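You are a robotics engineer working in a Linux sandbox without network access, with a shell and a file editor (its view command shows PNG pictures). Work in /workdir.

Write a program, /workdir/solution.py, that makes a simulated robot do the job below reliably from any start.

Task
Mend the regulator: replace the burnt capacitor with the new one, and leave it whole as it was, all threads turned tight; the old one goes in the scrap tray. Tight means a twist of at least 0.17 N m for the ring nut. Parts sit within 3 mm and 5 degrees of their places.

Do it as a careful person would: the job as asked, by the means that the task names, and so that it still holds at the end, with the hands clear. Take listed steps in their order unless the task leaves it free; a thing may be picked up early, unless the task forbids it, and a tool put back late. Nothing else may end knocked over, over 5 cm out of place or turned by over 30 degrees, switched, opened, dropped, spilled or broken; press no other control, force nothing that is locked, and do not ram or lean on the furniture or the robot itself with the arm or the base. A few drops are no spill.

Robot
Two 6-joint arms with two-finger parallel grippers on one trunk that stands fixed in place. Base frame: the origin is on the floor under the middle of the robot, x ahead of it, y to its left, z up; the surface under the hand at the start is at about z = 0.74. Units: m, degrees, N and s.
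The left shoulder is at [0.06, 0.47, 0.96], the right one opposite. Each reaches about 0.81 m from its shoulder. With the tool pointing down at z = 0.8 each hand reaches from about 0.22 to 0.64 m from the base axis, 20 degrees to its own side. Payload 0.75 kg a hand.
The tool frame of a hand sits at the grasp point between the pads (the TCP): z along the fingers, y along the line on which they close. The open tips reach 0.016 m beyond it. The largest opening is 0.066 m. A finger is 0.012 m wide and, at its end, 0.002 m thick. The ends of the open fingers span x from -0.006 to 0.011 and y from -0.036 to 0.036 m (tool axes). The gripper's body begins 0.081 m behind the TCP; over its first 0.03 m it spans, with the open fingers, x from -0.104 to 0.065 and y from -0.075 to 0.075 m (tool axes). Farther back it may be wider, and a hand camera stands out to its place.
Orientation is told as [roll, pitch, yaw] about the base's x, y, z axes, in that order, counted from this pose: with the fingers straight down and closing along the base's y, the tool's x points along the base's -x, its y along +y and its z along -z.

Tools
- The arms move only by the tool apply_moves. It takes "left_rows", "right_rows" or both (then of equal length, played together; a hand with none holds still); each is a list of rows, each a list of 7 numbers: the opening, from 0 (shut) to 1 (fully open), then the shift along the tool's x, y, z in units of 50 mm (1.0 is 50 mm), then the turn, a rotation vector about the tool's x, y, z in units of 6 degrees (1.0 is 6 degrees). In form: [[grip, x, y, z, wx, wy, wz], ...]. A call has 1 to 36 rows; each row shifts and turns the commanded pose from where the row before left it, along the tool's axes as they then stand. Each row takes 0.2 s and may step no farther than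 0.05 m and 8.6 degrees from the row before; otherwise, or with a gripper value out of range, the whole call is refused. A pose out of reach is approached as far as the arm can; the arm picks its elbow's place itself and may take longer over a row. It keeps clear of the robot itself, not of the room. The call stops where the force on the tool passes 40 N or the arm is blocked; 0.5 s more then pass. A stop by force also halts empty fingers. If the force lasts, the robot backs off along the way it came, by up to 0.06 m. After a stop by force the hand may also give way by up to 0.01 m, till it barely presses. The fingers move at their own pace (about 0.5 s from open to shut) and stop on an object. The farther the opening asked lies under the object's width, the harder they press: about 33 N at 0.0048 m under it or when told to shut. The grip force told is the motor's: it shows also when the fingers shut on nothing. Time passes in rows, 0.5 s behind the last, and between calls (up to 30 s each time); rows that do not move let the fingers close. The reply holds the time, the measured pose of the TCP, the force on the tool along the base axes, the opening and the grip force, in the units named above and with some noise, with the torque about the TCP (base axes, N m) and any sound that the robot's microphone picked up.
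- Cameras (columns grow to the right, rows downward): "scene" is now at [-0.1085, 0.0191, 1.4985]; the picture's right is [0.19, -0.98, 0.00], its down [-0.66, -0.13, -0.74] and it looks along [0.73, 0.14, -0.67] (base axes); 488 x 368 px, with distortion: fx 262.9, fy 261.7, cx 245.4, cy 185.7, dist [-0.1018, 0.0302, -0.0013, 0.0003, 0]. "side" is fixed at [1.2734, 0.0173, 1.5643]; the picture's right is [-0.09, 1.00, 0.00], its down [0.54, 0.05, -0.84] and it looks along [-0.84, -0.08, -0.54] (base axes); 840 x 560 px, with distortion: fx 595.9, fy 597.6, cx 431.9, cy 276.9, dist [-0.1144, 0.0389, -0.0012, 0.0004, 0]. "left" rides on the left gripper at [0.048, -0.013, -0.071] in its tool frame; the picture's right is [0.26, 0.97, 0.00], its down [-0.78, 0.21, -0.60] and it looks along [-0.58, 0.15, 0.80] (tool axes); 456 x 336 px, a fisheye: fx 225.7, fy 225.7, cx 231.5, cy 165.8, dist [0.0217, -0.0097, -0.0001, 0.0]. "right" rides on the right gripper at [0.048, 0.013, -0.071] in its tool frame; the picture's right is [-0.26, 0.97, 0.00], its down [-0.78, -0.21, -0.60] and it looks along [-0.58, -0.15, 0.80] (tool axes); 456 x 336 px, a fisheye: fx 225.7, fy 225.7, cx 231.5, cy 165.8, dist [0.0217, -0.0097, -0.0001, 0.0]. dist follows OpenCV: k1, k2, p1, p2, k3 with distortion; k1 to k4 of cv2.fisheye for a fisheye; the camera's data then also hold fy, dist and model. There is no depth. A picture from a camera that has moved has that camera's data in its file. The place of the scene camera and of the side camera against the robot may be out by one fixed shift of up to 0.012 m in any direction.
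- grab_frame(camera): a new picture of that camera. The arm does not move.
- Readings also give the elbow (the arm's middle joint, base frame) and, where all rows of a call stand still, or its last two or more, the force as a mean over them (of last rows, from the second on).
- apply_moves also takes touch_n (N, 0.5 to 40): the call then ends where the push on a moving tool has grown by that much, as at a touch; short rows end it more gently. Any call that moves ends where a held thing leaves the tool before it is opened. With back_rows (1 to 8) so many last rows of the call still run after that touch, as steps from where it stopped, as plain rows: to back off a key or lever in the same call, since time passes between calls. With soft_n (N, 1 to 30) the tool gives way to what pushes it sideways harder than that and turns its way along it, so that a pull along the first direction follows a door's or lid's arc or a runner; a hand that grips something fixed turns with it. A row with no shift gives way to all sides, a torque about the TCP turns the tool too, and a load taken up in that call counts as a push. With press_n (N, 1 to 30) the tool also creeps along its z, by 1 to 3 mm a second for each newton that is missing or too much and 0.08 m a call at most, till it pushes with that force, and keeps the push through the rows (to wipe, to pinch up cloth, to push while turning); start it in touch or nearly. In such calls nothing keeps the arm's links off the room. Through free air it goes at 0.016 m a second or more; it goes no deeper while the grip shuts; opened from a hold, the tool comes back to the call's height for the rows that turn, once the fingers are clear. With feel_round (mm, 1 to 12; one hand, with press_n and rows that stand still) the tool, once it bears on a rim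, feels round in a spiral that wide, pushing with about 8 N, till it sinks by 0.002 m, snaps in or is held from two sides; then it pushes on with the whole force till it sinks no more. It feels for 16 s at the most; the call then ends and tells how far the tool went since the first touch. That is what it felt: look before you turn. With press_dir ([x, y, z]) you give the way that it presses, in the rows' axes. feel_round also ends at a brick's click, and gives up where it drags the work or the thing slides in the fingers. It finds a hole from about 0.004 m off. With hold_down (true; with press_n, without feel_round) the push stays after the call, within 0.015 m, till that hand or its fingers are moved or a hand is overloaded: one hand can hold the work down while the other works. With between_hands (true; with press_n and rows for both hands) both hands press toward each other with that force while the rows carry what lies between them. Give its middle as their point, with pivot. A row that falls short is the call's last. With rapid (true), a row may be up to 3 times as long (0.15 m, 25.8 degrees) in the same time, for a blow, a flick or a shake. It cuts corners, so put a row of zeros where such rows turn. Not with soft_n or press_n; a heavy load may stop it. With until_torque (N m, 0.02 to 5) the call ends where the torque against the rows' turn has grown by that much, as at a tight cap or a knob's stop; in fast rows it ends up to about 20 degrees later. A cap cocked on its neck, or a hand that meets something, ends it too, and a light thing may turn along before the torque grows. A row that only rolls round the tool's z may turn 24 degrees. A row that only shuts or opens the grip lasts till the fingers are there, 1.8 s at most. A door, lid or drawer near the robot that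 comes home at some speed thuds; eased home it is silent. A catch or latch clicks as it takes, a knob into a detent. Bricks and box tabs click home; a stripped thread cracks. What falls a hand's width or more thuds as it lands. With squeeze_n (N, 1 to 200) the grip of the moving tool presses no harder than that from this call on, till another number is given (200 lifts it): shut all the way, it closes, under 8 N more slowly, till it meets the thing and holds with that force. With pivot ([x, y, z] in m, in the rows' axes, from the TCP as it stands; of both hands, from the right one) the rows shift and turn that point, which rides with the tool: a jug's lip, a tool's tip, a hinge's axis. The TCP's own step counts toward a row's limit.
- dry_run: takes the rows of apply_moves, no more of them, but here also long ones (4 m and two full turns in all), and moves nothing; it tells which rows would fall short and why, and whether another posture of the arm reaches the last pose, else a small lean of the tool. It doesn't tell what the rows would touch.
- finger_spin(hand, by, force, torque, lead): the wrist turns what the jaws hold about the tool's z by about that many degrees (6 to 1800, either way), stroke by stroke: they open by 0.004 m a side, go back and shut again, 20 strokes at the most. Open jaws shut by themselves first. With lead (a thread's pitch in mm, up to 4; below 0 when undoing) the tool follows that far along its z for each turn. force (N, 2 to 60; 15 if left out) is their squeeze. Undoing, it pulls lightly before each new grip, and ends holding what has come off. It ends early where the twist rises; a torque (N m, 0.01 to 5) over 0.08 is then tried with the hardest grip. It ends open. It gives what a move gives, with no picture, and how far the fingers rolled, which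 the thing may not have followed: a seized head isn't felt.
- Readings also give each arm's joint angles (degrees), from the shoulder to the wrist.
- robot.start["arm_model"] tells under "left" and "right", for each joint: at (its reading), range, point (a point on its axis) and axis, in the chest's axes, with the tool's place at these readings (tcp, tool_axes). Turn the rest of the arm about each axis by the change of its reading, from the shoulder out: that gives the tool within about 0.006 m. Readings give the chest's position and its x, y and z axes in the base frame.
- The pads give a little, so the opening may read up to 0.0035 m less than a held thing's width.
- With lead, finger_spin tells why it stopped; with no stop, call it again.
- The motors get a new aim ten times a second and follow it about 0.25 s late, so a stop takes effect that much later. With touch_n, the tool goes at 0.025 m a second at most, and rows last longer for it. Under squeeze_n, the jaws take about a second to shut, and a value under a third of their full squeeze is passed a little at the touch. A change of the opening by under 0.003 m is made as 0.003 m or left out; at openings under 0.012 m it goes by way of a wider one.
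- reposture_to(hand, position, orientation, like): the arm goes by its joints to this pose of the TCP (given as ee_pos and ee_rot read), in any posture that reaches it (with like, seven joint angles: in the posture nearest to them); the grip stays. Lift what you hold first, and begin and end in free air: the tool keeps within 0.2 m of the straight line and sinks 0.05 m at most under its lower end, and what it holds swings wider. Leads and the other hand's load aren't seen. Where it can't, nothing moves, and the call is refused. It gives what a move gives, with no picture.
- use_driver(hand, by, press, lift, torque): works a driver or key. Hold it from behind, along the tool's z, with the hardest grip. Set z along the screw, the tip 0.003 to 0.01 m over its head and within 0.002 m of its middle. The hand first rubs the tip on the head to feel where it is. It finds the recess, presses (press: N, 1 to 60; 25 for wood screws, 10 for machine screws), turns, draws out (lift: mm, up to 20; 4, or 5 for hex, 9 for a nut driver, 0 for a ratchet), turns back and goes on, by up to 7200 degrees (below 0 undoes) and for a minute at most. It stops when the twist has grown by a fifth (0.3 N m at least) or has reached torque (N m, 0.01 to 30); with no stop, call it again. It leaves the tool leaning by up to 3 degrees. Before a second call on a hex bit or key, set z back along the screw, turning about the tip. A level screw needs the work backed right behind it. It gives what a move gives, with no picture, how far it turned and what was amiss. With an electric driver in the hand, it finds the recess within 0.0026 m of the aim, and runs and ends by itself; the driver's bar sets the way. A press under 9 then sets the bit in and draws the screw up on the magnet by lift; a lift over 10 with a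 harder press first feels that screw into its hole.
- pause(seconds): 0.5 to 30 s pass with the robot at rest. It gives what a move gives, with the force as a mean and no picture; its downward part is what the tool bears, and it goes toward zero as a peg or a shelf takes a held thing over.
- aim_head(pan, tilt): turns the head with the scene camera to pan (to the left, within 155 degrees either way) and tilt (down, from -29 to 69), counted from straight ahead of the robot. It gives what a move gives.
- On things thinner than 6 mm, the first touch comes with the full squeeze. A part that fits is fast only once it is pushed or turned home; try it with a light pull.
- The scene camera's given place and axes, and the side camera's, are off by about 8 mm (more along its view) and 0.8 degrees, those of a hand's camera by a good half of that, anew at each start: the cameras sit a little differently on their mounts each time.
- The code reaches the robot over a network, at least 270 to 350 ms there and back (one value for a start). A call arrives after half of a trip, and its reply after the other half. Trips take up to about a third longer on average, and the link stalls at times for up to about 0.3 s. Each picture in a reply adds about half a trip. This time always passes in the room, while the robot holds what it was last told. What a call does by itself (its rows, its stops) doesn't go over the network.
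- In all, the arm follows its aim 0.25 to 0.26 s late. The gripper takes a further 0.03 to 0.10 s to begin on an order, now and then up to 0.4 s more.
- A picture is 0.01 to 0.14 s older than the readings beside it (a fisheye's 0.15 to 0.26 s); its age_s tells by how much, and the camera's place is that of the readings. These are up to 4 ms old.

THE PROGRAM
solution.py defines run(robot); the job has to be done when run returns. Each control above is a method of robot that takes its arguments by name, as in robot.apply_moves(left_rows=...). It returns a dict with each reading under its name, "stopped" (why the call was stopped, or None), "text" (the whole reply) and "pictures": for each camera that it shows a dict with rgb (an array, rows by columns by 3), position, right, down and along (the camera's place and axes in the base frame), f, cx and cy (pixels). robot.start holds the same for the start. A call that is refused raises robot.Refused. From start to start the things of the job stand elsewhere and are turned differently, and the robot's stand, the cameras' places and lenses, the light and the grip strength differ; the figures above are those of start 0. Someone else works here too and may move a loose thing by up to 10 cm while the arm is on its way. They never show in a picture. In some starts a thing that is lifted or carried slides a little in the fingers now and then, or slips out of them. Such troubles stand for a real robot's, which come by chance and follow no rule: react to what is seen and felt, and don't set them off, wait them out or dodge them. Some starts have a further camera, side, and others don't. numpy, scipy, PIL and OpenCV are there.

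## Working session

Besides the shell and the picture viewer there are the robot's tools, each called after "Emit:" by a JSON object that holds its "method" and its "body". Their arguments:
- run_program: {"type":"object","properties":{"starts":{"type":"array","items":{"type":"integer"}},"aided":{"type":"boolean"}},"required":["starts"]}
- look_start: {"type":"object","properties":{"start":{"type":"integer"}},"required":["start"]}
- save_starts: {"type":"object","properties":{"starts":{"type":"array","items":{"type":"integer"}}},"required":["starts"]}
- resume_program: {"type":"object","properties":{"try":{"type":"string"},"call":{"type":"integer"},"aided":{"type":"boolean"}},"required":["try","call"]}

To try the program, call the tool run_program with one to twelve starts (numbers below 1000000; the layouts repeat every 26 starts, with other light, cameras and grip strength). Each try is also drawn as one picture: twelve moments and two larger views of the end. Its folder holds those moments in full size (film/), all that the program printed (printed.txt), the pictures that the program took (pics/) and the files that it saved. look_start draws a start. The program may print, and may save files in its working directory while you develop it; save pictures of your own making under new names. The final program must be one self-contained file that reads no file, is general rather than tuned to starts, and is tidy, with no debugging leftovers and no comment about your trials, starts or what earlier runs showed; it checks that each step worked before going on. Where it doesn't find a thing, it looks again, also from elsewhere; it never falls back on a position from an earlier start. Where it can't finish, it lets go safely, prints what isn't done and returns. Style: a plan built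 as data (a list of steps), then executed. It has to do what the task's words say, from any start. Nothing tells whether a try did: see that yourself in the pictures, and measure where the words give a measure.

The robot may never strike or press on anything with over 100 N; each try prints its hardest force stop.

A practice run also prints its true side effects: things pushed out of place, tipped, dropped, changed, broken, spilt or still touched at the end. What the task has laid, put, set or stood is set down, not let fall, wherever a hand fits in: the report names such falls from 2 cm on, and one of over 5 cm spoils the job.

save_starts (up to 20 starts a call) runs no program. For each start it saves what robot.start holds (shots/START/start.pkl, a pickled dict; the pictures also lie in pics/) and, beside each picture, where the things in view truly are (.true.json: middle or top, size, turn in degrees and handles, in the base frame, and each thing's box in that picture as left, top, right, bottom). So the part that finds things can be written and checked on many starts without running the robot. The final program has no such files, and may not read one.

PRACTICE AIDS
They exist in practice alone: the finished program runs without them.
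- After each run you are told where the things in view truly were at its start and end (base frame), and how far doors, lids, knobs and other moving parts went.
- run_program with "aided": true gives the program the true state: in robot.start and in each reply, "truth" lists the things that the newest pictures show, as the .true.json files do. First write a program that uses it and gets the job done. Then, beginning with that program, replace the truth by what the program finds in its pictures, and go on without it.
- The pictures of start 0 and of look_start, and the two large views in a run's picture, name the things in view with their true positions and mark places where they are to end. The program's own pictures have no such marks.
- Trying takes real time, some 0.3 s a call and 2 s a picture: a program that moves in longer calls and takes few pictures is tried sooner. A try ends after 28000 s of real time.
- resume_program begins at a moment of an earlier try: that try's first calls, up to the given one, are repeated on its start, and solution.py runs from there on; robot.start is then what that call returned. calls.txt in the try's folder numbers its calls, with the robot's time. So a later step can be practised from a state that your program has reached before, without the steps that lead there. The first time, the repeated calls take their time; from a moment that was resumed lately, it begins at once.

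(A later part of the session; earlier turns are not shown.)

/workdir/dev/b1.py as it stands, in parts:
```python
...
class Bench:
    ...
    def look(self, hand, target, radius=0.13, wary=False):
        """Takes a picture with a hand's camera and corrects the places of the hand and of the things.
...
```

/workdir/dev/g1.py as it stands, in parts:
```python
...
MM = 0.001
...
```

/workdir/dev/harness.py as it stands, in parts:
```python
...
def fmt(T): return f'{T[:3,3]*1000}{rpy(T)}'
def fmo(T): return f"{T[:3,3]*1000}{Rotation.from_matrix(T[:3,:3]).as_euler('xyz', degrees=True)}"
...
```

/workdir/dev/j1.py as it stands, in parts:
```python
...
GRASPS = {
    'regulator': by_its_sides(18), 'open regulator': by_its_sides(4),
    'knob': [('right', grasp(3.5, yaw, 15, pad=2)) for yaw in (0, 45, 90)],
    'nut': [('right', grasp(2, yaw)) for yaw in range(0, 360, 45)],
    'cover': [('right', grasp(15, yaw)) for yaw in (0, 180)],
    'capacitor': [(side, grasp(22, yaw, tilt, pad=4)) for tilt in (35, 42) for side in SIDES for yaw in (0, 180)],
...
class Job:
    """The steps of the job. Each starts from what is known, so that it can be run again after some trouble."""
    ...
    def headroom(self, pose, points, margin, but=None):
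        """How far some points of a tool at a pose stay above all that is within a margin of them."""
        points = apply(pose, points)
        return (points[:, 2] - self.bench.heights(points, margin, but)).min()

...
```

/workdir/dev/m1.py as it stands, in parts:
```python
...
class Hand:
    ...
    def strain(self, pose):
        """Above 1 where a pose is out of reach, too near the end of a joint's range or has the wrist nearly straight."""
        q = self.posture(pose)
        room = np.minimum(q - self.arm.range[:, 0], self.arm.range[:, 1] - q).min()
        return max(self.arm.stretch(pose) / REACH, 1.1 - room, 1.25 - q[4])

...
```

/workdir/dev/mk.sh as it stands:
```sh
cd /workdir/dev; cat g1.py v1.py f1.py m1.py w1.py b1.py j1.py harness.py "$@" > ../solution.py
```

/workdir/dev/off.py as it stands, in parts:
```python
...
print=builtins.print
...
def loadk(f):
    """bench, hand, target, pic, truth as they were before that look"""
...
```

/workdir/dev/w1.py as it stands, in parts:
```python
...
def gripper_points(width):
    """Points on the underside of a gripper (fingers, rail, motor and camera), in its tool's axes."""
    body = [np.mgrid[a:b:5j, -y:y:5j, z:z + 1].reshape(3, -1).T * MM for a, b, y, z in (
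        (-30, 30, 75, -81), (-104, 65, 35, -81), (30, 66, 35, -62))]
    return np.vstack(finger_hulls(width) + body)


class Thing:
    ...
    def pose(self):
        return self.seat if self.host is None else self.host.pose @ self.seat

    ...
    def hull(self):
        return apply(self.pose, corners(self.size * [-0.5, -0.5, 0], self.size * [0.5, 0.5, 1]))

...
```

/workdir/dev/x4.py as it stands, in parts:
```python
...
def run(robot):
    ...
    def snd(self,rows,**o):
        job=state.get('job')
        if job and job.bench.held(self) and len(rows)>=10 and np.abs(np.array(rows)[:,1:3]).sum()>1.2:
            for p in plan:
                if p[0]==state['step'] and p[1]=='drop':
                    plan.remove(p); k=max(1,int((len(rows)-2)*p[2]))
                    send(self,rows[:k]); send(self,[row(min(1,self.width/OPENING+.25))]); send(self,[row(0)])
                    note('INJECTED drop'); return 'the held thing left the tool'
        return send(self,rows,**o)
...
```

```bash
cd /workdir; cat dev/t45.py; cat dev/off.py; cat dev/h.sh; cat dev/rep.py; ls runs | tail -20; du -sh runs; df -h /workdir | tail -1
```

```text
exec(open('/workdir/dev/off.py').read())
def mkjob(b):
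    j=Job.__new__(Job); j.link=b.link; j.left,j.right=b.link.hands; j.bench=b; j.regulator=b['regulator']; return j
for f in ('039_start40/k_255','039_start40/k_257','039_start40/k_259','039_start40/k_261','039_start41/k_241'):
    b,hand,t,pic,tp=loadk(f'/workdir/runs/{f}.pkl'); t.fallen=True
    r=b.search(pic,hand.pose@hand.mount,t,t.pose[:3,3],0.2,hand); print(f,r[0],fmo(r[1]))
    print(b.look(hand,t,0.2),fmo(t.pose))
    j=mkjob(b)
    if 'burnt' in t.name: print(j.choose(t,t.pose,GRASPS['lying capacitor']+GRASPS['upturned capacitor'],j.in_tray(t))[0])
    else: print(j.choose(t,t.pose,GRASPS['upturned capacitor'],[t.pose])[0])
import sys; sys.path.insert(0,'/workdir/dev')
exec(''.join(open('/workdir/dev/'+f).read() for f in ('g1.py','v1.py','f1.py','m1.py','w1.py','b1.py','j1.py','harness.py')))
Bench.look,Bench.align,Bench.check_grip,Bench.picture,Bench.search,Bench.inspect=_look,_align,_grip,_picture,_search,_inspect
print=builtins.print
class FakeRobot:
    def __init__(s,st): s.start=pickle.load(open(f'/workdir/shots/{st}/start.pkl','rb'))
class FakeLink: pass
START=pickle.load(open('/workdir/shots/0/start.pkl','rb'))
def loadk(f):
    """bench, hand, target, pic, truth as they were before that look"""
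    data,side,target,a,before,hs,truth,*cov=pickle.load(open(f,'rb'))
    link=FakeLink(); link.hands=[]
    for s,(q,off,looked,w,m,*rest) in zip(('left','right'),hs):
        h=Hand.__new__(Hand); h.side=s; h.arm=Arm(START,s); h.q,h.offset,h.width,h.mount=q,off,w,m; h.read=h.arm.forward(q); h.skew=rest[0] if cov else off; h.looked=looked if cov else True; link.hands.append(h)
    b=Bench(link); H={h.side:h for h in link.hands}
    for n,(host,seat,rest) in before.items():
        b[n].host=H.get(host) or (b[host] if host else None); b[n].seat=seat
        if cov: b[n].rest=rest
        elif host is None and seat is not None: b.place(b[n],seat,2,2)
    if cov: b.cov=cov[0]
    else: b.cov[:12,:12]*=0.02
    hand=H[side]; pic=without_fingers(Picture(data),hand.mount,hand.width); b.picture=lambda h:pic
    return b,hand,b[target],pic,{n:p for n,(p,t) in tposes(truth).items() if t<3}
# h.sh run from to [width] : lines of dbg.txt between two call numbers
awk -v a=$2 -v b=$3 '/^#[0-9]+ /{n=substr($1,2)+0} n>=a&&n<=b' runs/$1/dbg.txt | grep -v grab_f | sed -E "s/(${5:-burnt}) (seat)?\[[^]]*\] y-?[0-9]+ t(0|90)( \| |$)//g; s/ +/ /g; s/\[ /[/g; s/apply_ //; s/\(the readings.*//" | cut -c1-${4:-200}
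import sys,re,numpy as np
for d in sys.argv[1:]:
    L=open(d+'/dbg.txt').read().split('\n'); print('=========',d)
    step=''; tq=[]; 
    for i,l in enumerate(L):
        if l.startswith('====='): step=l[6:]
        if l.startswith('!!!!') and 'mended' not in l: print('  ',l)
        if 'STOP' in l and 'torque grew' not in l: print('  ',step,l[:220])
        m=re.match(r"\s+look (\w+) ([\w ]+?) (True|False) (\{.*?\})",l)
        if m:
            sc=eval(m[4]).get(m[2][:5],0)
            if sc<.42 and m[2]!='board': print('   low',step,m[1],m[2],sc, L[i-1][:0])
        m=re.match(r"\s+grip ([\w ]+?) ([\d.]+) moved \[(.*?)\]",l)
        if m and (float(m[2])<.33 or abs(np.array(m[3].split(),float)).max()>2.5): print('   ',step,l.strip())
        if 'inspect' in l: print('   ',l.strip(), '|', re.findall(r'(?:knob) seat\[[^]]*\] y-?\d+',' '.join(x for x in L[i-4:i] if 'T:' in x)) if 'knob' in l else '')
        if "'nut'" in step and 'refit' in step:
            m=re.search(r' R1 .*T\[(.*?)\] w(\S+) g(\d+)',l)
            if ' L1' in l or ' L9' in l or ' L8' in l: tq=[]
            if m and int(m[3])>10: tq.append(int(m[1].split()[2]))
            if 'inspect nut' in l: print('    twists',tq[-12:], 'grip',re.findall(r'w2\d\.\d g(\d+)','\n'.join(L[i-20:i]))[-1:])
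034_start29
034_start30
034_start31
034_start32
034_start33
034_start34
034_start35
034_start36
034_start5
035_start31
036_start31
037_start31
038_start31
039_start37
039_start38
039_start39
039_start40
039_start41
039_start42
040_start31
3.3G	runs
/dev/vda        252G  4.8G   77G   6% /
```

```bash
cd /workdir; cat > dev/t46.py <<'E'
exec(open('/workdir/dev/off.py').read())
def mkjob(b):
    j=Job.__new__(Job); j.link=b.link; j.left,j.right=b.link.hands; j.bench=b; j.regulator=b['regulator']; return j
for f in ('039_start40/k_255','039_start41/k_241'):
    b,hand,t,pic,tp=loadk(f'/workdir/runs/{f}.pkl'); t.fallen=True
    print(b.look(hand,t,0.2),fmo(t.pose), 'board',fmo(b['board'].pose),'reg',fmo(b['regulator'].pose))
    print(t.hull.min(0)*1e3,t.hull.max(0)*1e3, b['board'].hull.min(0)*1e3, b['regulator'].hull.min(0)*1e3,b['regulator'].hull.max(0)*1e3)
    j=mkjob(b)
    for name in ('lying capacitor','upturned capacitor','capacitor'):
        for side,g in GRASPS[name]:
            p=t.pose@g
            if p[2,2]<-.5: print(name,side,fmt(p),[round(j.headroom(p,gripper_points(t.size[1]+mm*MM),mm*MM/5,t)*1e3) for mm in (18,12,8)], round(getattr(j,side).strain(p),2))
E
python dev/t46.py
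```

```text
True [450.8  60.2 771. ][180.   -0.   87.1] board [637.2 162.3 740. ][ -0.   -0.  -90.3] reg [307.7 -33.7 740. ][  0.  -0. -92.]
[432.4  50.3 740. ] [469.3  70.1 771. ] [ 475.5 -138.6  739.9] [276.6 -94.7 740. ] [338.8  27.3 802. ]
lying capacitor right [451.2  67.5 763.1][  0.  -60.  -92.9] [-27, -27, -27] 1.44
lying capacitor left [451.2  67.5 763.1][  0.  -60.  -92.9] [-27, -27, -27] 0.83
upturned capacitor right [450.2  46.8 762.7][  0.   40.  -92.9] [-14, -14, -8] 0.96
upturned capacitor right [451.5  73.5 762.7][-0.  40.  87.1] [-14, -14, -6] 1.37
upturned capacitor left [450.2  46.8 762.7][  0.   40.  -92.9] [-14, -14, -8] 1.41
upturned capacitor left [451.5  73.5 762.7][-0.  40.  87.1] [-14, -14, -6] 0.85
True [373.9 -39.  749. ][ -7.7 -90.  -91.3] board [578.1 116.5 740. ][  0.    0.  -90.2] reg [308.6 -26.3 740. ][  0.   -0.  -92.5]
[356.1 -41.8 740. ] [396.5  -5.5 758. ] [ 417.3 -183.9  739.9] [277.  -87.5 740. ] [340.2  35.  802. ]
lying capacitor right [376.3 -23.6 760. ][ -0.   0. -99.] [-25, -25, -12] 0.96
lying capacitor right [377.2 -17.7 760. ][ 0. -0. 81.] [-25, -25, -25] 0.97
lying capacitor left [376.3 -23.6 760. ][ -0.   0. -99.] [-25, -25, -12] 1.03
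lying capacitor left [377.2 -17.7 760. ][ 0. -0. 81.] [-25, -25, -25] 1.02
lying capacitor right [375.1 -31.2 756.4][ -0.  30. -99.] [-23, -23, -23] 0.87
lying capacitor right [378.4 -10.2 756.4][ 0. 30. 81.] [-23, -23, -13] 1.31
lying capacitor left [375.1 -31.2 756.4][ -0.  30. -99.] [-23, -23, -23] 1.4
lying capacitor left [378.4 -10.2 756.4][ 0. 30. 81.] [-23, -23, -13] 0.89
upturned capacitor right [375.2 -30.7 762.3][  0. -50.  81.] [-41, -41, -41] 0.78
upturned capacitor left [375.2 -30.7 762.3][  0. -50.  81.] [-41, -41, -41] 1.47
capacitor right [379.   -6.5 761.5][ -0. -55. -99.] [-44, -36, -36] 1.49
capacitor left [379.   -6.5 761.5][ -0. -55. -99.] [-44, -36, -36] 0.83
capacitor right [378.8  -8.1 762.7][ -0. -48. -99.] [-39, -31, -31] 1.46
capacitor left [378.8  -8.1 762.7][ -0. -48. -99.] [-39, -31, -31] 0.84
```

```bash
cd /workdir; cat > dev/inject.txt <<'E'
[[('refit knob','turn',7),('remove burnt capacitor','drop',.1)],
 [('refit knob','turn',-7),('refit new capacitor','drop',.1)],
 [('refit nut','drop',.5),('bring','drop',.1)],
 [('replace','drop',.5)],
 [('refit new capacitor','drop',.9),('replace','drop',.1)],
 [('remove burnt capacitor','drop',.3),('refit nut','drop',.9)],
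]
E
sed -i 's/len(rows)>=10 and np.abs(np.array(rows)\[:,1:3\]).sum()>1.2/len(rows)>=7 and np.abs(np.array(rows)[:,1:3]).sum()>1.0/' dev/x4.py; grep -n "len(rows)>=" dev/x4.py; rm -rf dev/lock; mkdir dev/lock; sh dev/mk.sh x4.py; python -c "import ast;ast.parse(open('solution.py').read())"
```

```text
18:        if job and job.bench.held(self) and len(rows)>=7 and np.abs(np.array(rows)[:,1:3]).sum()>1.0:
```

Emit:
{"method": "run_program", "body": {"starts": [43,44,45,46,47,48], "aided": true}}

```text
start 43: the program ran to its end; ended at 1002 s after 521 calls; force stops 0; side effects: none; picture: runs/041_start43/film.png
truly, at the start (base frame, m): regulator cover middle [0.442, 0.115, 0.79], turned -90.0 degrees; new capacitor middle [0.427, -0.025, 0.781], turned -90.0 degrees; speed knob middle [0.442, 0.085, 0.825], turned -90.0 degrees; scrap tray top [0.442, -0.12, 0.768], turned -90.0 degrees; scrap tray middle [0.442, -0.12, 0.776], turned -90.0 degrees; regulator base middle [0.442, 0.115, 0.795], turned -90.0 degrees; brown job board middle [0.527, 0.115, 0.755], turned -90.0 degrees
truly, at the end (base frame, m): regulator cover middle [0.442, 0.116, 0.79], turned -91.0 degrees; new capacitor middle [0.442, 0.138, 0.785], turned 90.0 degrees; speed knob middle [0.442, 0.086, 0.825], turned -92.0 degrees; burnt capacitor middle [0.436, -0.118, 0.777], turned -117.0 degrees; scrap tray top [0.442, -0.12, 0.768], turned -90.0 degrees; scrap tray middle [0.442, -0.12, 0.776], turned -90.0 degrees; regulator base middle [0.442, 0.116, 0.795], turned -90.0 degrees; brown job board middle [0.527, 0.115, 0.755], turned -90.0 degrees
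INJECT [('refit knob', 'turn', -7), ('refit new capacitor', 'drop', 0.1)]
#241 refit new capacitor: the new capacitor has been moved
#256 refit new capacitor: the new capacitor slipped out of the fingers
#480 refit knob: the knob sits awry
#521 The regulator is mended.

start 44: the program ran to its end; ended at 798 s after 431 calls; force stops 0; side effects: regulator base was pushed out of place; picture: runs/041_start44/film.png
truly, at the start (base frame, m): regulator cover middle [0.492, 0.115, 0.79], turned -90.0 degrees; new capacitor middle [0.477, -0.025, 0.781], turned -90.0 degrees; speed knob middle [0.492, 0.085, 0.825], turned -90.0 degrees; scrap tray top [0.492, -0.12, 0.768], turned -90.0 degrees; regulator base middle [0.492, 0.115, 0.795], turned -90.0 degrees; scrap tray middle [0.492, -0.12, 0.776], turned -90.0 degrees; brown job board middle [0.577, 0.115, 0.755], turned -90.0 degrees
truly, at the end (base frame, m): regulator cover middle [0.299, -0.3, 0.755], turned -90.0 degrees; new capacitor middle [0.308, 0.13, 0.749], turned -105.0 degrees; ring nut middle [0.295, -0.201, 0.744], turned -57.0 degrees; speed knob middle [0.296, -0.148, 0.748], turned -89.0 degrees; burnt capacitor middle [0.487, -0.115, 0.777], turned -124.0 degrees; scrap tray top [0.492, -0.12, 0.768], turned -90.0 degrees; scrap tray middle [0.492, -0.12, 0.776], turned -90.0 degrees; regulator base middle [0.312, -0.031, 0.771], turned -89.0 degrees; brown job board middle [0.577, 0.115, 0.755], turned -90.0 degrees
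INJECT [('refit new capacitor', 'drop', 0.9), ('replace', 'drop', 0.1)]
#260 refit new capacitor: the new capacitor slipped out of the fingers
#278 refit new capacitor: the fingers missed the new capacitor
#296 refit new capacitor: the fingers missed the new capacitor
#315 refit new capacitor: the fingers missed the new capacitor
#332 refit new capacitor: the fingers missed the new capacitor
#349 refit new capacitor: the fingers missed the new capacitor
#369 refit new capacitor: the fingers missed the new capacitor
#388 refit new capacitor: the fingers missed the new capacitor
#407 refit new capacitor: the fingers missed the new capacitor
#427 refit new capacitor: the fingers missed the new capacitor
#431 Not done: refit new capacitor, refit cover, refit nut, fasten, refit knob, replace, withdraw

start 45: the program ran to its end; ended at 4276 s after 1990 calls; force stops 0; side effects: regulator base was pushed out of place; picture: runs/041_start45/film.png
truly, at the start (base frame, m): regulator cover middle [0.442, 0.065, 0.79], turned -90.0 degrees; new capacitor middle [0.427, -0.075, 0.781], turned -90.0 degrees; ring nut middle [0.442, 0.035, 0.81], turned -90.0 degrees; speed knob middle [0.442, 0.035, 0.825], turned -90.0 degrees; scrap tray top [0.442, -0.17, 0.768], turned -90.0 degrees; regulator base middle [0.442, 0.065, 0.795], turned -90.0 degrees; scrap tray middle [0.442, -0.17, 0.776], turned -90.0 degrees; brown job board middle [0.527, 0.065, 0.755], turned -90.0 degrees
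truly, at the end (base frame, m): regulator cover middle [0.331, 0.003, 0.766], turned -85.0 degrees; new capacitor middle [0.329, 0.025, 0.761], turned -85.0 degrees; ring nut middle [0.334, -0.027, 0.786], turned -104.0 degrees; speed knob middle [0.305, -0.14, 0.748], turned -90.0 degrees; burnt capacitor middle [0.43, -0.172, 0.777], turned -154.0 degrees; scrap tray top [0.442, -0.17, 0.768], turned -90.0 degrees; scrap tray middle [0.442, -0.17, 0.776], turned -90.0 degrees; regulator base middle [0.331, 0.003, 0.771], turned -85.0 degrees
INJECT [('refit nut', 'drop', 0.5), ('bring', 'drop', 0.1)]
#24 bring: the left hand was stopped: the held thing left the tool
#304 refit nut: the nut slipped out of the fingers
#338 fasten: the fingers missed the nut
#521 fasten: the nut does not come tight
#702 fasten: the nut does not come tight
#898 fasten: the nut does not come tight
#1077 fasten: the nut does not come tight
#1261 fasten: the nut does not come tight
#1441 fasten: the nut does not come tight
#1618 fasten: the nut does not come tight
#1801 fasten: the nut does not come tight
#1986 fasten: the nut does not come tight
#1990 Not done: fasten, refit knob, replace, withdraw

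start 46: the program ran to its end; ended at 566 s after 255 calls; force stops 0; side effects: regulator base was pushed out of place; burnt capacitor was dropped, not set down; picture: runs/041_start46/film.png
truly, at the start (base frame, m): regulator cover middle [0.442, 0.115, 0.79], turned -90.0 degrees; new capacitor middle [0.427, -0.025, 0.781], turned -90.0 degrees; ring nut middle [0.442, 0.085, 0.81], turned -90.0 degrees; speed knob middle [0.442, 0.085, 0.825], turned -90.0 degrees; scrap tray top [0.442, -0.12, 0.768], turned -90.0 degrees; scrap tray middle [0.442, -0.12, 0.776], turned -90.0 degrees; regulator base middle [0.442, 0.115, 0.795], turned -90.0 degrees; brown job board middle [0.527, 0.115, 0.755], turned -90.0 degrees
truly, at the end (base frame, m): regulator cover middle [0.292, -0.298, 0.755], turned -89.0 degrees; new capacitor middle [0.427, -0.025, 0.781], turned -90.0 degrees; ring nut middle [0.289, -0.2, 0.744], turned -58.0 degrees; speed knob middle [0.29, -0.146, 0.748], turned -90.0 degrees; burnt capacitor middle [0.299, -0.037, 0.76], turned 97.0 degrees; scrap tray top [0.442, -0.12, 0.768], turned -90.0 degrees; scrap tray middle [0.442, -0.12, 0.776], turned -90.0 degrees; regulator base middle [0.302, -0.029, 0.771], turned -92.0 degrees; brown job board middle [0.527, 0.115, 0.755], turned -90.0 degrees
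INJECT [('remove burnt capacitor', 'drop', 0.3), ('refit nut', 'drop', 0.9)]
#230 remove burnt capacitor: the burnt capacitor slipped out of the fingers
#237 remove burnt capacitor: no hand can take the burnt capacitor where it lies
#239 remove burnt capacitor: no hand can take the burnt capacitor where it lies
#241 remove burnt capacitor: no hand can take the burnt capacitor where it lies
#243 remove burnt capacitor: no hand can take the burnt capacitor where it lies
#245 remove burnt capacitor: no hand can take the burnt capacitor where it lies
#247 remove burnt capacitor: no hand can take the burnt capacitor where it lies
#249 remove burnt capacitor: no hand can take the burnt capacitor where it lies
#251 remove burnt capacitor: no hand can take the burnt capacitor where it lies
#253 remove burnt capacitor: no hand can take the burnt capacitor where it lies
#255 Not done: remove burnt capacitor, refit new capacitor, refit cover, refit nut, fasten, refit knob, replace, withdraw

start 47: the program ran to its end; ended at 1630 s after 565 calls; force stops 0; side effects: regulator base was pushed out of place; picture: runs/041_start47/film.png
truly, at the start (base frame, m): regulator cover middle [0.442, 0.065, 0.79], turned -90.0 degrees; new capacitor middle [0.427, -0.075, 0.781], turned -90.0 degrees; speed knob middle [0.442, 0.035, 0.825], turned -90.0 degrees; scrap tray top [0.442, -0.17, 0.768], turned -90.0 degrees; scrap tray middle [0.442, -0.17, 0.776], turned -90.0 degrees; regulator base middle [0.442, 0.065, 0.795], turned -90.0 degrees; brown job board middle [0.527, 0.065, 0.755], turned -90.0 degrees
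truly, at the end (base frame, m): regulator cover middle [0.333, 0.007, 0.777], turned -91.0 degrees; new capacitor middle [0.335, 0.028, 0.772], turned -91.0 degrees; ring nut middle [0.323, -0.024, 0.794], turned 25.0 degrees; speed knob middle [0.317, -0.024, 0.807], turned -92.0 degrees; burnt capacitor middle [0.432, -0.174, 0.777], turned -169.0 degrees; scrap tray top [0.442, -0.17, 0.768], turned -90.0 degrees; scrap tray middle [0.442, -0.17, 0.776], turned -90.0 degrees; regulator base middle [0.331, 0.006, 0.781], turned -91.0 degrees; brown job board middle [0.527, 0.065, 0.755], turned -90.0 degrees
INJECT [('replace', 'drop', 0.5)]
#490 replace: the regulator slipped out of the fingers
#499 replace: the regulator was not found
#507 replace: the regulator was not found
#515 replace: the regulator was not found
#523 replace: the regulator was not found
#531 replace: the regulator was not found
#539 replace: the regulator was not found
#547 replace: the regulator was not found
#555 replace: the regulator was not found
#563 replace: the regulator was not found
#565 Not done: replace, withdraw

start 48: the program ran to its end; ended at 550 s after 263 calls; force stops 0; side effects: regulator base was pushed out of place; picture: runs/041_start48/film.png
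truly, at the start (base frame, m): regulator cover middle [0.442, 0.115, 0.79], turned -90.0 degrees; new capacitor middle [0.427, -0.025, 0.781], turned -90.0 degrees; speed knob middle [0.442, 0.085, 0.825], turned -90.0 degrees; scrap tray top [0.442, -0.12, 0.768], turned -90.0 degrees; regulator base middle [0.442, 0.115, 0.795], turned -90.0 degrees; scrap tray middle [0.442, -0.12, 0.776], turned -90.0 degrees; brown job board middle [0.527, 0.115, 0.755], turned -90.0 degrees
truly, at the end (base frame, m): regulator cover middle [0.307, -0.294, 0.755], turned -90.0 degrees; new capacitor middle [0.427, -0.025, 0.781], turned -90.0 degrees; ring nut middle [0.302, -0.195, 0.744], turned -57.0 degrees; speed knob middle [0.301, -0.141, 0.748], turned -90.0 degrees; burnt capacitor middle [0.309, -0.037, 0.76], turned 92.0 degrees; scrap tray top [0.442, -0.12, 0.768], turned -90.0 degrees; scrap tray middle [0.442, -0.12, 0.776], turned -90.0 degrees; regulator base middle [0.309, -0.03, 0.771], turned -88.0 degrees; brown job board middle [0.527, 0.115, 0.755], turned -90.0 degrees
INJECT [('refit knob', 'turn', 7), ('remove burnt capacitor', 'drop', 0.1)]
#237 remove burnt capacitor: the burnt capacitor slipped out of the fingers
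#245 remove burnt capacitor: no hand can take the burnt capacitor where it lies
#247 remove burnt capacitor: no hand can take the burnt capacitor where it lies
#249 remove burnt capacitor: no hand can take the burnt capacitor where it lies
#251 remove burnt capacitor: no hand can take the burnt capacitor where it lies
#253 remove burnt capacitor: no hand can take the burnt capacitor where it lies
#255 remove burnt capacitor: no hand can take the burnt capacitor where it lies
#257 remove burnt capacitor: no hand can take the burnt capacitor where it lies
#259 remove burnt capacitor: no hand can take the burnt capacitor where it lies
#261 remove burnt capacitor: no hand can take the burnt capacitor where it lies
#263 Not done: remove burnt capacitor, refit new capacitor, refit cover, refit nut, fasten, refit knob, replace, withdraw
```

```bash
cd /workdir; sh dev/h.sh 041_start44 255 300 230 'burnt|cover|knob|nut'
```

```text
#255 t=469.5 R1 [478.2 -34.7 799.2][0.3 35.3 -90.7] F[5.6 4.6 -1.4] T[15 -25 -25] w34.9 g33 
#256 t=471.8 R7 [480.4 -32.9 824.6][1. 35.7 -90.2] F[0.3 1.6 -8.3] T[16 -26 -21] w34.9 g32 
#257 t=474.4 R9 [311.9 -16.7 858.5][0.6 35.6 -88.6] F[8.3 10.8 -4.8] T[-14 16 25] w34.9 g32 
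#258 t=475.6 R1 [312.5 -17.3 859.3][0.9 35.7 -88.8] F[7.7 10.2 -4.4] T[-15 14 25] w51.8 g0 
#259 t=476.8 R1 [312.7 -17.9 859. ][1. 35.5 -88.7] F[5.7 6.1 -4.7] T[-1 15 -2] w0.0 g23 
INJECTED drop
#260 pause t=478.1 seconds=0.5 
!!!! refit new capacitor: the new capacitor slipped out of the fingers
== checkpoint 260 trouble
#261 t=481.2 R10 [313.2 -12.5 831.2][-0.5 14.7 -89.3] F[-7.6 -12.1 1.5] T[34 -13 -7] w65.9 g0 
 T: new c [308 130 740] y-105 t90 | regul [313 -31 740] y-89 t0
 search regulator [312.7 -28.7 740. ][0. 0. -88.9] 0.57 0.8s
 look right regulator True {'board': 0.93, 'regul': 0.54, 'cover': 0.43, 'nut': 0.83, 'knob': 0.74} eps [0.1 -0.2 0.1 -0. -0. 0. ] rel [1.3 0.2 0.2 0. -0.2 0. ] err [-0.2 2.3 0.1]
 inspect new capacitor 0.52 [0.1 0.1 -3. 0. 0. -0. ]
#263 t=488.0 L20 [311.6 30.1 809.1][-0. 47.2 90.9] F[-5.3 7.9 5.4] T[-8 4 -21] w65.9 g0 
 T: new c [308 130 740] y-105 t90 | regul [313 -31 740] y-89 t0
 look left regulator True {'board': 0.89, 'regul': 0.41} eps [0. 0.2 0.2 0. -0.1 -0. ] rel [-0.8 -0.1 0.3 -0.1 -0.1 0. ] err [-0.2 2. 0.1]
#265 t=490.5 L4 [314.4 27.9 779.8][-0.4 47.9 91.1] F[-5.3 6.8 6.7] T[32 -17 7] w0.0 g26 
#266 t=492.3 L5 [313.6 26.5 772.2][-0.4 48.1 91.2] F[-4.9 6.1 6.6] T[35 -15 5] w0.0 g25 
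#267 t=493.9 L4 [310.6 26.1 770.7][-0.2 48.3 90.2] F[-1.2 -1. 2.8] T[20 -7 28] w0.0 g25 
#268 t=495.5 L4 [310.7 27.6 769.3][0.3 47.8 91.1] F[7. -7.1 -9.2] T[-23 6 -31] w0.0 g26 
#269 t=498.5 L11 [311.7 26.5 765.1][0.9 48.4 92.2] F[0.6 0.4 19.5] T[-33 -1 -24] w0.0 g26 
#270 t=501.4 R10 [312. -42. 838.3][0.3 35.2 -88.6] F[8.1 10.7 -5.9] T[-10 26 29] w65.9 g0 
 T: new c [308 130 740] y-105 t90 | regul [313 -31 740] y-89 t0
 look right regulator True {'board': 0.92, 'regul': 0.58, 'nut': 0.85, 'knob': 0.67} eps [-0. -0.5 -0.4 -0.1 0. -0.1] rel [0.6 -0.1 -0.6 -0.1 -0.1 -0.2] err [-0.3 2.1 0.1]
#272 t=504.2 R5 [313.4 -19. 798.2][-0.2 35. -89.3] F[-5.2 -7.5 4.5] T[-10 25 28] w65.9 g0 
 T: new c [308 130 740] y-105 t90 | regul [313 -31 740] y-89 t0
 look right regulator True {'board': 0.89, 'regul': 0.64, 'knob': 0.44} eps [-0.2 0.4 -0.3 0.1 -0. 0.1] rel [0.1 -0.3 0.1 0.1 0.3 -0.1] err [-0.1 3.3 0.3]
#274 t=507.1 R6 [312.5 -16.7 774.8][-0.4 35.2 -88.9] F[-4.8 -6.7 5.8] T[-4 24 29] w54.0 g0 
#275 t=508.7 R4 [313.7 -16.9 778.6][0.3 35.1 -88.3] F[7.3 8.6 -9.1] T[3 27 7] w54.0 g0 
#276 t=510.3 R4 [311.8 -19.5 774.5][-0.1 34.9 -88.8] F[2.2 2.1 3.7] T[-3 26 28] w54.0 g0 
#277 t=511.9 R4 [313. -18.9 774.4][0.2 35. -88.8] F[-3.2 -5.1 3.2] T[-10 -2 7] w54.0 g0 
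#278 t=513.4 R1 [312.8 -17.7 775.2][0.3 35.1 -88.6] F[-0.7 -1.5 1.7] T[-8 1 7] w0.0 g26 
!!!! refit new capacitor: the fingers missed the new capacitor
== checkpoint 278 trouble
#279 t=515.6 R7 [313.2 -17.8 807.5][0.3 35. -88.5] F[6.4 7.2 -7.6] T[-5 13 15] w0.0 g25 
#280 t=517.8 L7 [311.1 30.3 792.1][0.1 47.4 91.5] F[7.2 -7.7 -10.6] T[-29 18 -12] w0.0 g26 
#281 t=520.6 R10 [312.9 -11.1 834. ][0. 14.7 -88.7] F[-7. -12.3 0.2] T[31 -12 -5] w65.9 g0 
 T: new c [308 130 740] y-105 t90 | regul [313 -31 740] y-89 t0
 search regulator [312.8 -28.7 740. ][0. 0. -89.] 0.51 0.8s
 look right regulator True {'board': 0.95, 'regul': 0.5, 'cover': 0.46, 'nut': 0.82, 'knob': 0.74} eps [0.2 -0. 0.1 -0.1 -0. 0. ] rel [-0. 1.4 0.7 0.3 -0.3 -0. ] err [-0.2 2.3 0.1]
 inspect new capacitor 0.5 [-0.1 0.1 -3. 0. -0. 0.2]
#283 t=524.6 L6 [310.3 31.9 814.6][-0.1 47.3 91.5] F[7.2 -8.9 -9.6] T[-23 18 -10] w0.0 g26 
#284 t=526.2 L4 [310. 28.8 808.2][0.6 47.7 91.8] F[-5.8 7.5 6.8] T[27 -12 12] w65.9 g0 
 T: new c [308 130 740] y-105 t90 | regul [313 -31 740] y-89 t0
 look left regulator True {'board': 0.89, 'regul': 0.43} eps [-0.1 0.1 0.1 0. -0. -0. ] rel [-0.2 -0.3 -0.1 -0. -0. 0.1] err [-0.1 2.1 -0. ]
#286 t=528.7 L4 [313.5 26.9 781.2][0.1 48.2 90.8] F[-6.3 6.4 4.9] T[1 3 5] w0.0 g25 
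#287 t=530.6 L6 [312.8 28. 770.3][0. 47.9 91. ] F[-1. 1.8 3. ] T[-6 2 -1] w0.0 g25 
#288 t=533.4 L10 [310.9 26. 765.1][0.6 48.4 92. ] F[3.3 -4.3 16.2] T[-6 -3 11] w0.0 g25 
#289 t=536.2 R10 [312. -43.1 835.8][-0. 34.8 -88.9] F[8.2 9.8 -5.9] T[-11 26 28] w65.9 g0 
 T: new c [308 130 740] y-105 t90 | regul [313 -31 740] y-89 t0
 look right regulator True {'board': 0.92, 'regul': 0.58, 'nut': 0.85, 'knob': 0.67} eps [-0.2 -0.6 -0.4 -0.1 0.1 -0.1] rel [0.7 -0.1 -0.6 -0.1 -0.1 -0.2] err [-0.2 2. -0. ]
#291 t=539.0 R5 [313.8 -19.4 796.7][-0.1 35. -89. ] F[-5.3 -8. 5.3] T[-10 25 28] w65.9 g0 
 T: new c [308 130 740] y-105 t90 | regul [313 -31 740] y-89 t0
 look right regulator True {'board': 0.82, 'regul': 0.63, 'knob': 0.43} eps [-0.2 0.2 -0.1 0.2 -0. -0. ] rel [0.3 -0. 0.2 0.1 0.2 -0.1] err [-0.2 3.2 0.2]
#293 t=542.2 R6 [313.3 -17.1 777.8][-0.1 35.5 -88.5] F[-3. -3.9 4.3] T[-4 25 31] w54.0 g0 
#294 t=543.8 R4 [312.9 -18.6 774.3][-0.2 34.7 -89.1] F[-0.2 -2.8 3.2] T[2 26 11] w54.0 g0 
#295 t=545.4 R4 [313. -18.3 774.8][0.3 34.8 -88.4] F[9.5 9.9 -7.8] T[-9 26 29] w54.0 g0 
#296 t=546.8 R1 [312.4 -18. 775. ][0.4 34.8 -88.6] F[6.5 8.7 -9.6] T[4 36 16] w0.0 g25 
!!!! refit new capacitor: the fingers missed the new capacitor
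== checkpoint 296 trouble
#297 t=549.0 R7 [310.3 -18.8 803.4][0.1 34.8 -88.5] F[6.2 8.3 -8.9] T[13 -23 -25] w0.0 g26 
#298 t=551.2 L7 [309.2 29. 791.7][0.1 47.1 91.2] F[7.3 -6.9 -10. ] T[-28 18 -8] w0.0 g25 
#299 t=553.4 R7 [312.7 -14.1 831.7][-0.6 14.4 -89.1] F[-7.8 -13.1 0.6] T[33 -12 -7] w65.9 g0 
 T: new c [308 130 740] y-105 t90 | regul [313 -31 740] y-89 t0
 search regulator [312.8 -28.9 740. ][0. 0. -89.] 0.51 0.7s
 look right regulator True {'board': 0.95, 'regul': 0.49, 'cover': 0.49, 'nut': 0.83, 'knob': 0.75} eps [0.1 -0. 0.1 0.1 -0.1 0.1] rel [-0.1 1.4 0.5 0.3 -0.2 -0.1] err [-0.2 2.3 0.1]
 inspect new capacitor 0.52 [0.1 0.2 -2.6 -0. 0. -0.1]
```

```bash
cd /workdir; sh dev/h.sh 041_start45 295 375 230 'burnt|cover|knob|new c'
```

```text
#295 t=583.1 R7 [297.2 -199.6 777.4][-0.1 -0. -89.9] F[0.3 0.1 -7.8] T[23 -12 -13] w23.5 g33 
#296 t=585.4 L7 [303.8 31. 839. ][-0.1 48.6 90.5] F[-0.1 0.5 -6.2] T[-22 25 -21] w66.0 g0 
 T: nut [305 -195 760] y-56 t0 | regul [311 -28 740] y-89 t0
 look left regulator True {'board': 0.58, 'tray': 0.73, 'regul': 0.55, 'knob': 0.73} eps [0.1 0.1 -0.3 -0.1 0.2 0. ] rel [-0.1 -0.2 -0.5 -0.3 -0.2 -0.1] err [-5.8 -0.8 -0.1]
#298 t=588.5 L5 [304.9 31.8 808.2][-0.4 47.6 90.8] F[-3.8 7.4 4.8] T[-21 17 -30] w0.0 g26 
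#299 t=590.3 L5 [304.3 30.6 798.5][0.1 48. 90.9] F[-4.9 6.3 5.8] T[25 -25 10] w0.0 g26 
#300 t=593.2 L10 [303.8 29.6 793.7][0.9 48.4 91.7] F[-3.9 1.5 16.8] T[-2 -3 30] w0.0 g25 
#301 t=596.9 R14 [302.2 -140.6 841.5][0.2 0. -36.1] F[-5.2 -9.1 0.9] T[25 -7 -11] w23.5 g33 
#302 t=598.1 R1 [302.3 -140.5 841.5][-0. 0. -35.8] F[-5.9 -8.7 1.6] T[18 -18 1] w39.5 g0 
#303 t=599.4 R1 [302.3 -140.4 841.5][-0.1 0. -35.6] F[-5.9 -8.1 1.4] T[17 -17 -2] w0.0 g26 
INJECTED drop
#304 pause t=600.8 seconds=0.5 
!!!! refit nut: the nut slipped out of the fingers
== checkpoint 304 trouble
#305 t=603.0 L7 [303.8 31.7 824. ][0. 47.8 90.9] F[7.7 -6.8 -8.1] T[-22 25 -21] w0.0 g26 
#306 t=605.1 L6 [302.7 32.5 848.7][-0.2 47.5 90.5] F[0.8 -0.5 -7.7] T[-16 25 -15] w0.0 g25 
#307 t=610.2 L19 [297.3 379.3 981.1][-1.1 0.6 45.4] F[2.6 -1.7 -5.7] T[-23 -32 7] w66.0 g0 
#308 t=616.1 R23 [284.2 -165.2 868.9][-0.2 -0.1 53.3] F[8. 8.6 -3.9] T[29 -12 -7] w66.0 g0 
 T: nut [272 -174 740] y-84 t180 | regul [311 -28 740] y-89 t0
 search nut [265.1 -176. 740. ][0. 0. -90.] 0.73 0.4s
 look right nut True {'board': 0.65, 'tray': 0.56, 'regul': 0.56, 'nut': 0.72, 'knob': 0.88} eps [0.1 1.2 0.2 0.3 -0.1 0. ] rel [-13.8 49.8 -0.2 0.4 0.3 54.6] err [-6.7 -1.8 -6. ]
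#310 t=625.4 R33 [265.5 -177.8 819.6][0. 0.2 -89.5] F[1.7 0.8 4.5] T[-15 20 -3] w66.0 g0 
 T: nut [272 -174 740] y-84 t180 | regul [311 -28 740] y-89 t0
 look right nut True {'board': 0.95, 'tray': 0.56, 'nut': 0.68, 'knob': 0.78} eps [-0.2 -0.1 0.5 0.1 0. -0. ] rel [1.2 -0.6 0.4 -0.2 -0.2 -0. ] err [-6.6 -1.9 -6. ]
#312 t=628.0 R5 [265.6 -176.4 780.5][-0.3 -0.2 -90.2] F[1.7 0.9 3.2] T[-16 13 -1] w66.0 g0 
 T: nut [272 -174 740] y-84 t180 | regul [311 -28 740] y-89 t0
 look right nut True {'board': 0.95, 'nut': 0.59, 'knob': 0.69} eps [-0.4 -0.1 0.3 0.1 0.1 -0. ] rel [-0.3 -0.1 -0.2 -0.1 0. -0. ] err [-6.7 -2.3 -6. ]
#314 t=630.9 R6 [265.1 -176.9 758.5][-0.1 0.1 -90.1] F[0.3 1.7 3.9] T[-19 20 -6] w43.0 g0 
#315 t=632.2 R1 [264.8 -177.2 757.6][0.1 -0.1 -90.1] F[0.7 0.6 4.7] T[-4 18 -12] w23.7 g33 
#316 t=634.4 R7 [264.9 -177.4 777.9][0.1 0. -90. ] F[-0.6 0. -7.5] T[17 -18 0] w23.7 g32 
#317 t=639.1 L19 [301.9 33.2 831.3][0.5 47. 90.8] F[-4.7 7.4 4.6] T[-14 20 -30] w66.0 g0 
 T: nut [273 -173 761] y-83 t180 | regul [311 -28 740] y-89 t0
 look left regulator True {'board': 0.6, 'regul': 0.56, 'knob': 0.75} eps [-0.1 -0.1 -0.1 -0.1 0. -0. ] rel [0.3 0.1 0.2 0.2 0. -0.1] err [-5.9 -1.2 -0.2]
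#319 t=641.9 L4 [305. 29.9 808.1][0.1 47.6 91. ] F[-4.5 6.8 4.5] T[27 -23 13] w0.0 g26 
#320 t=643.8 L5 [305.9 29.2 799.6][-0.6 48.2 90.6] F[2.1 -2.1 3.7] T[27 -25 13] w0.0 g26 
#321 t=645.5 L4 [304.1 30.5 796.9][0.3 48.1 90.9] F[-0.6 -0.3 4. ] T[25 -21 16] w0.0 g26 
#322 t=648.2 L9 [305.2 29.7 794. ][0.4 48.4 91.7] F[1.2 -3.4 16.8] T[6 -15 12] w0.0 g26 
#323 t=655.3 R31 [307.5 -60.2 850.8][0.1 -0.1 40.7] F[-6.9 -10.7 0.2] T[16 -18 7] w23.7 g32 
 T: nut seat[1 1 51] y136 t180 | regul [311 -28 740] y-89 t0
 grip nut 0.39 moved [-0.2 -0.1 0.6 -0. -0. 0. ] seat [0.8 -0.1 18.2]
 look right regulator True {'board': 0.58, 'tray': 0.63, 'regul': 0.42, 'knob': 0.72} eps [-1.1 0.9 0.3 -0.1 -0.2 0.1] rel [-0.7 -3.5 0. 0.4 -0.2 0.3] err [-3.1 -0.6 -0.4]
#325 t=657.9 R4 [306.4 -57.2 827. ][-0.3 -0. 40.8] F[-0.3 2. 4.6] T[-29 2 2] w23.7 g33 
 T: nut seat[-1 1 27] y136 t180 | regul [311 -28 740] y-89 t0
 grip nut 0.42 moved [0.1 -0. -0.5 0. -0.1 -0. ] seat [0.8 -0.1 17.7]
 look right regulator True {'board': 0.59, 'tray': 0.64, 'regul': 0.6, 'knob': 0.68} eps [-0.2 0.2 -0.5 -0. -0.2 -0.1] rel [0.5 3.7 -0.8 -0. 0.1 -0.1] err [-5.8 -0.8 -0.4]
#327 t=660.6 R4 [306.8 -57.9 824.3][0.1 -0.1 40.5] F[4.2 8.9 -0.8] T[-24 3 3] w23.7 g33 
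#328 t=662.9 R7 [305.1 -57.9 813.5][0.3 0.2 41. ] F[1.1 1.1 4. ] T[-21 17 -5] w23.7 g33 
#329 t=664.5 R4 [306.1 -58.6 813. ][-0. -0. 40.4] F[5.2 6. -1.7] T[-17 17 0] w23.7 g33 
#330 t=666.8 R7 [305.7 -58.8 805.4][-0. 0.2 40.5] F[1.6 2.3 4.9] T[-17 14 1] w23.7 g33 
== checkpoint 330 refitnut
===== fasten ()
#331 t=670.1 R8 [305.1 -60.2 802.9][-0.2 -0.6 -101.2] F[2.2 4. 2.9] T[-13 15 -3] w23.7 g33 until_torque=0.08 
#332 t=671.2 R1 [305. -60.3 802.7][-0.3 -0.5 -101.4] F[-3.2 -5.3 -0.9] T[23 -21 1] w23.7 g33 
#333 t=672.4 R1 [304.8 -60.3 802.7][-0.3 -0.5 -101.4] F[2. 4. 0.1] T[-18 20 -5] w36.7 g0 
#334 t=674.9 R8 [304.7 -60.7 803.7][-0.3 0.8 40.2] F[-1.8 -2.4 1.2] T[-23 5 4] w36.7 g0 
 T: nut seat[0 -1 0] y-5 t180 | regul [311 -28 740] y-89 t0
 look right regulator True {'board': 0.54, 'tray': 0.59, 'regul': 0.44, 'knob': 0.68} eps [-0.1 0.3 -0.6 0.1 -0.1 0. ] rel [-0.6 0.5 -0.3 -0. 0.1 0.2] err [-6.2 -1.2 -0.5]
#336 t=677.4 R4 [307.2 -57. 809.2][0.3 -0.5 40.5] F[6.4 9.1 -5.6] T[-10 18 -4] w36.7 g0 
#337 t=679.0 R4 [306.7 -57.6 809.5][0.2 -0.2 40.5] F[0.3 -0.7 -1. ] T[25 -7 -3] w36.7 g0 
#338 t=680.3 R1 [305.9 -58.6 809.6][0.1 0.1 40.4] F[-4.8 -7.5 -0.6] T[31 -23 0] w4.8 g33 
!!!! fasten: the fingers missed the nut
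== checkpoint 338 trouble
#339 t=682.6 R7 [298.9 -59. 827.4][-0.5 1.2 40.7] F[3.3 9. -17.4] T[1 -35 1] w5.8 g33 
#340 t=684.9 L7 [302.9 32.4 820.9][-0. 47.4 90.7] F[7.4 -7.1 -9.1] T[-27 22 -18] w0.0 g25 
#341 t=691.6 R29 [305.5 -64.6 872.4][0.1 14.9 -89.3] F[7.9 10.9 -3.3] T[-17 24 0] w66.0 g0 
 T: nut seat[0 0 0] y-9 t180 | regul [303 -40 740] y-90 t0
 search regulator [296.6 -40.9 740. ][0. 0. -90.8] 0.74 0.9s
 look right regulator True {'board': 0.83, 'regul': 0.74, 'knob': 0.6} eps [0.2 -0.3 -0. -0.1 -0. 0.1] rel [-11.4 9.3 0.6 -0.2 -0.1 1.4] err [-6.5 -0.9 -0.8]
 inspect nut 0.64 [-0.4 0.1 -1.4 -0. 0. 0. ]
#343 t=696.0 L6 [302.2 33.1 843.9][-0.1 47.3 90.6] F[1.8 -2.8 -7.5] T[1 -3 14] w0.0 g26 
#344 t=697.7 L4 [297.1 19.3 838.9][0.1 47.8 89.5] F[-5.3 7.7 4.8] T[20 -29 15] w66.0 g0 
 T: nut seat[0 0 0] y-9 t180 | regul [303 -40 740] y-90 t0
 look left regulator True {'board': 0.57, 'tray': 0.84, 'regul': 0.66, 'knob': 0.69} eps [-0.1 0.3 -0.4 -0.1 0.1 0.1] rel [-0.4 0.2 -0.4 -0.1 -0. -0.2] err [-6.3 -0.9 -0.4]
#346 t=700.7 L5 [298.1 18.1 809.3][0.1 48.2 90. ] F[-4.7 7.3 4.9] T[12 -10 -3] w0.0 g24 
#347 t=702.8 L6 [296.6 18.2 798. ][-0. 48. 89.1] F[-5.3 5.9 5.3] T[20 -15 21] w0.0 g23 
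#348 t=705.6 L10 [296.4 17.7 793.7][1.1 48.3 90.6] F[-3.4 3. 16.6] T[-12 -10 33] w0.0 g24 
#349 t=712.3 R29 [299. -69.2 860.7][0.1 0.2 38.9] F[-5.9 -8.3 0.3] T[21 -2 -7] w66.0 g0 
 T: nut seat[0 0 0] y-9 t180 | regul [303 -40 740] y-90 t0
 look right regulator True {'board': 0.64, 'tray': 0.61, 'regul': 0.75, 'knob': 0.76} eps [-0.4 0.5 0.6 0.1 -0. -0. ] rel [-1.2 -0.5 0.7 0. 0.2 0.3] err [-6.4 -1.1 -0.8]
#351 t=715.1 R5 [296.9 -70.6 821.1][0. -0.1 39.6] F[1. 1.1 4.2] T[-21 21 -10] w66.0 g0 
 T: nut seat[0 0 0] y-9 t180 | regul [303 -40 740] y-90 t0
 look right regulator True {'board': 0.6, 'tray': 0.72, 'regul': 0.62, 'knob': 0.69} eps [-0.1 0.1 -0.3 -0. -0.1 -0. ] rel [0.3 0.3 -1. 0.1 -0.1 -0.2] err [-6.6 -1.3 -0.6]
#353 t=718.2 R6 [296.5 -69.5 798.6][0.1 -0. 39.6] F[0.2 2. 5.7] T[-32 13 1] w43.0 g0 
#354 t=719.5 R1 [297.7 -69.7 798.4][-0. -0.2 39.5] F[2.4 3.9 6.7] T[-31 19 -6] w23.8 g33 
#355 t=727.2 R18 [297.3 -69.7 798.4][0.1 -0.1 -102.1] F[-0.8 -2.6 4.7] T[9 -15 4] w23.8 g33 until_torque=0.08 
#356 t=728.2 R1 [297.4 -69.7 798.5][0.1 -0.1 -102.3] F[0.1 0.1 -0.3] T[9 2 -2] w23.8 g33 
#357 t=729.5 R1 [297.3 -69.6 798.5][0.1 -0.1 -102.3] F[0.8 -0.3 0. ] T[-2 10 -2] w36.8 g0 
#358 t=732.0 R8 [295. -68.6 798.8][-0.1 -0.1 38.6] F[2. 3.5 -1. ] T[-17 14 -6] w36.8 g0 
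 T: nut seat[0 0 0] y-129 t180 | regul [309 -38 740] y-85 t0
 search regulator [302.5 -39.7 740. ][0. 0. -84.8] 0.68 1.1s
 look right regulator True {'board': 0.59, 'tray': 0.63, 'regul': 0.68, 'knob': 0.69} eps [0.3 -0.1 -0.7 0. -0.1 0.1] rel [0.8 -8.8 -0.5 0. 0. -5.6] err [-6.2 -1.8 0.1]
#360 t=736.1 R5 [307.2 -67.4 799.2][-0.1 0. 45.5] F[-7.8 -10.1 1.8] T[17 -19 7] w36.8 g0 
#361 t=737.8 R4 [305.1 -69.5 799.1][0.1 0.1 45.4] F[7.5 12.9 -4.8] T[-20 21 -4] w36.8 g0 
#362 t=739.2 R1 [305.2 -70. 799. ][0. 0.1 45.4] F[7.5 11.5 0.7] T[-18 14 -4] w23.4 g33 
#363 t=746.2 R18 [305.7 -69.1 800.1][-0.1 0.4 -96.2] F[1.9 4.2 0.2] T[4 -8 4] w23.4 g33 until_torque=0.08 
#364 t=747.2 R1 [305.8 -69.1 800.3][-0.1 0.4 -96.5] F[3.3 4.9 0. ] T[-15 13 1] w23.4 g33 
#365 t=748.5 R1 [305.9 -68.9 800.6][-0.1 0.4 -96.5] F[2.7 5.1 -3.2] T[-17 16 -1] w37.4 g0 
#366 t=750.9 R8 [306.1 -69.1 801.1][0.3 -0.3 44.5] F[1.2 1.8 -4.2] T[21 -21 5] w37.4 g0 
#367 t=752.6 R4 [307. -69.1 799.8][0. -0.1 45.2] F[-6.1 -9.8 2.7] T[19 -17 2] w37.4 g0 
#368 t=753.8 R1 [306.9 -68.8 800.3][-0.1 0.1 45.2] F[-5.9 -9.9 2.9] T[28 -6 -3] w23.7 g33 
#369 t=759.6 R18 [308.1 -70.1 799.6][0. -0.3 -96.2] F[2.8 4.3 6.9] T[-27 23 6] w23.7 g33 until_torque=0.08 
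#370 t=760.9 R2 [308.3 -69.9 800.5][0.1 -0.3 -96.6] F[-4. -6.9 -3.2] T[9 7 -6] w23.7 g33 
#371 t=762.1 R1 [309.6 -66.5 802.3][0.2 0.2 -96.7] F[-1. -2.1 -3.7] T[-6 -4 1] w36.7 g0 
#372 t=764.7 R8 [310.5 -65.7 803.4][-0.1 -0.7 44.1] F[1.1 1.5 -4.7] T[4 8 -8] w36.7 g0 
 T: nut seat[0 1 0] y-50 t180 | regul [311 -37 740] y-84 t0
 look right regulator True {'board': 0.57, 'tray': 0.58, 'regul': 0.62, 'knob': 0.67} eps [-0.4 0. -0.2 0. -0.1 0.2] rel [0.9 -2.9 0.4 -0. 0. -0.9] err [-6.6 -1.6 0.2]
#374 t=767.2 R4 [306.4 -67.7 798.5][0.2 0.2 46.6] F[0.4 -0.5 3.7] T[0 8 -10] w36.7 g0 
#375 t=768.9 R4 [308. -67.4 800.7][0.2 -0.2 46.4] F[1.6 3.9 -4.5] T[-1 8 -3] w36.7 g0 
```

```bash
cd /workdir; for d in runs/041_* runs/039_* runs/034_start3[0-3]; do echo $d $(stat -c %y $d/l_00[0-9].jpg | head -1 | cut -c1-19) $(stat -c %y $d/dbg.txt | cut -c1-19) $(stat -c %y $d/film.png | cut -c1-19) $(grep -c '^#' $d/dbg.txt); done; uptime
```

```text
runs/041_start43 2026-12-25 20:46:34 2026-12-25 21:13:20 1970-01-01 00:00:00 521
runs/041_start44 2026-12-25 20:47:02 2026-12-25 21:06:09 1970-01-01 00:00:00 431
runs/041_start45 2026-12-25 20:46:36 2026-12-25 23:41:32 1970-01-01 00:00:00 1990
runs/041_start46 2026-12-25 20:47:02 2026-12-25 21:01:47 1970-01-01 00:00:00 255
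runs/041_start47 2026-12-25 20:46:35 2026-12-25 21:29:15 1970-01-01 00:00:00 565
runs/041_start48 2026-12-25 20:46:36 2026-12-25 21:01:14 1970-01-01 00:00:00 263
runs/039_start37 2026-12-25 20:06:05 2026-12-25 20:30:09 1970-01-01 00:00:00 529
runs/039_start38 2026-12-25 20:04:31 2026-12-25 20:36:28 1970-01-01 00:00:00 655
runs/039_start39 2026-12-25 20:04:44 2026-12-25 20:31:54 1970-01-01 00:00:00 561
runs/039_start40 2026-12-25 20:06:00 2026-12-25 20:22:42 1970-01-01 00:00:00 327
runs/039_start41 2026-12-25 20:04:52 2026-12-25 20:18:33 1970-01-01 00:00:00 259
runs/039_start42 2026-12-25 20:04:50 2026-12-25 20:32:56 1970-01-01 00:00:00 535
runs/034_start30 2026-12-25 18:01:28 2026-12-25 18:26:59 1970-01-01 00:00:00 503
runs/034_start31 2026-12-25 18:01:36 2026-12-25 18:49:53 1970-01-01 00:00:00 555
runs/034_start32 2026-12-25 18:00:56 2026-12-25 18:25:39 1970-01-01 00:00:00 506
runs/034_start33 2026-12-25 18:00:53 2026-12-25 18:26:54 1970-01-01 00:00:00 485
 23:45:23 up 12:04,  0 users,  load average: 0.09, 0.04, 0.01
```

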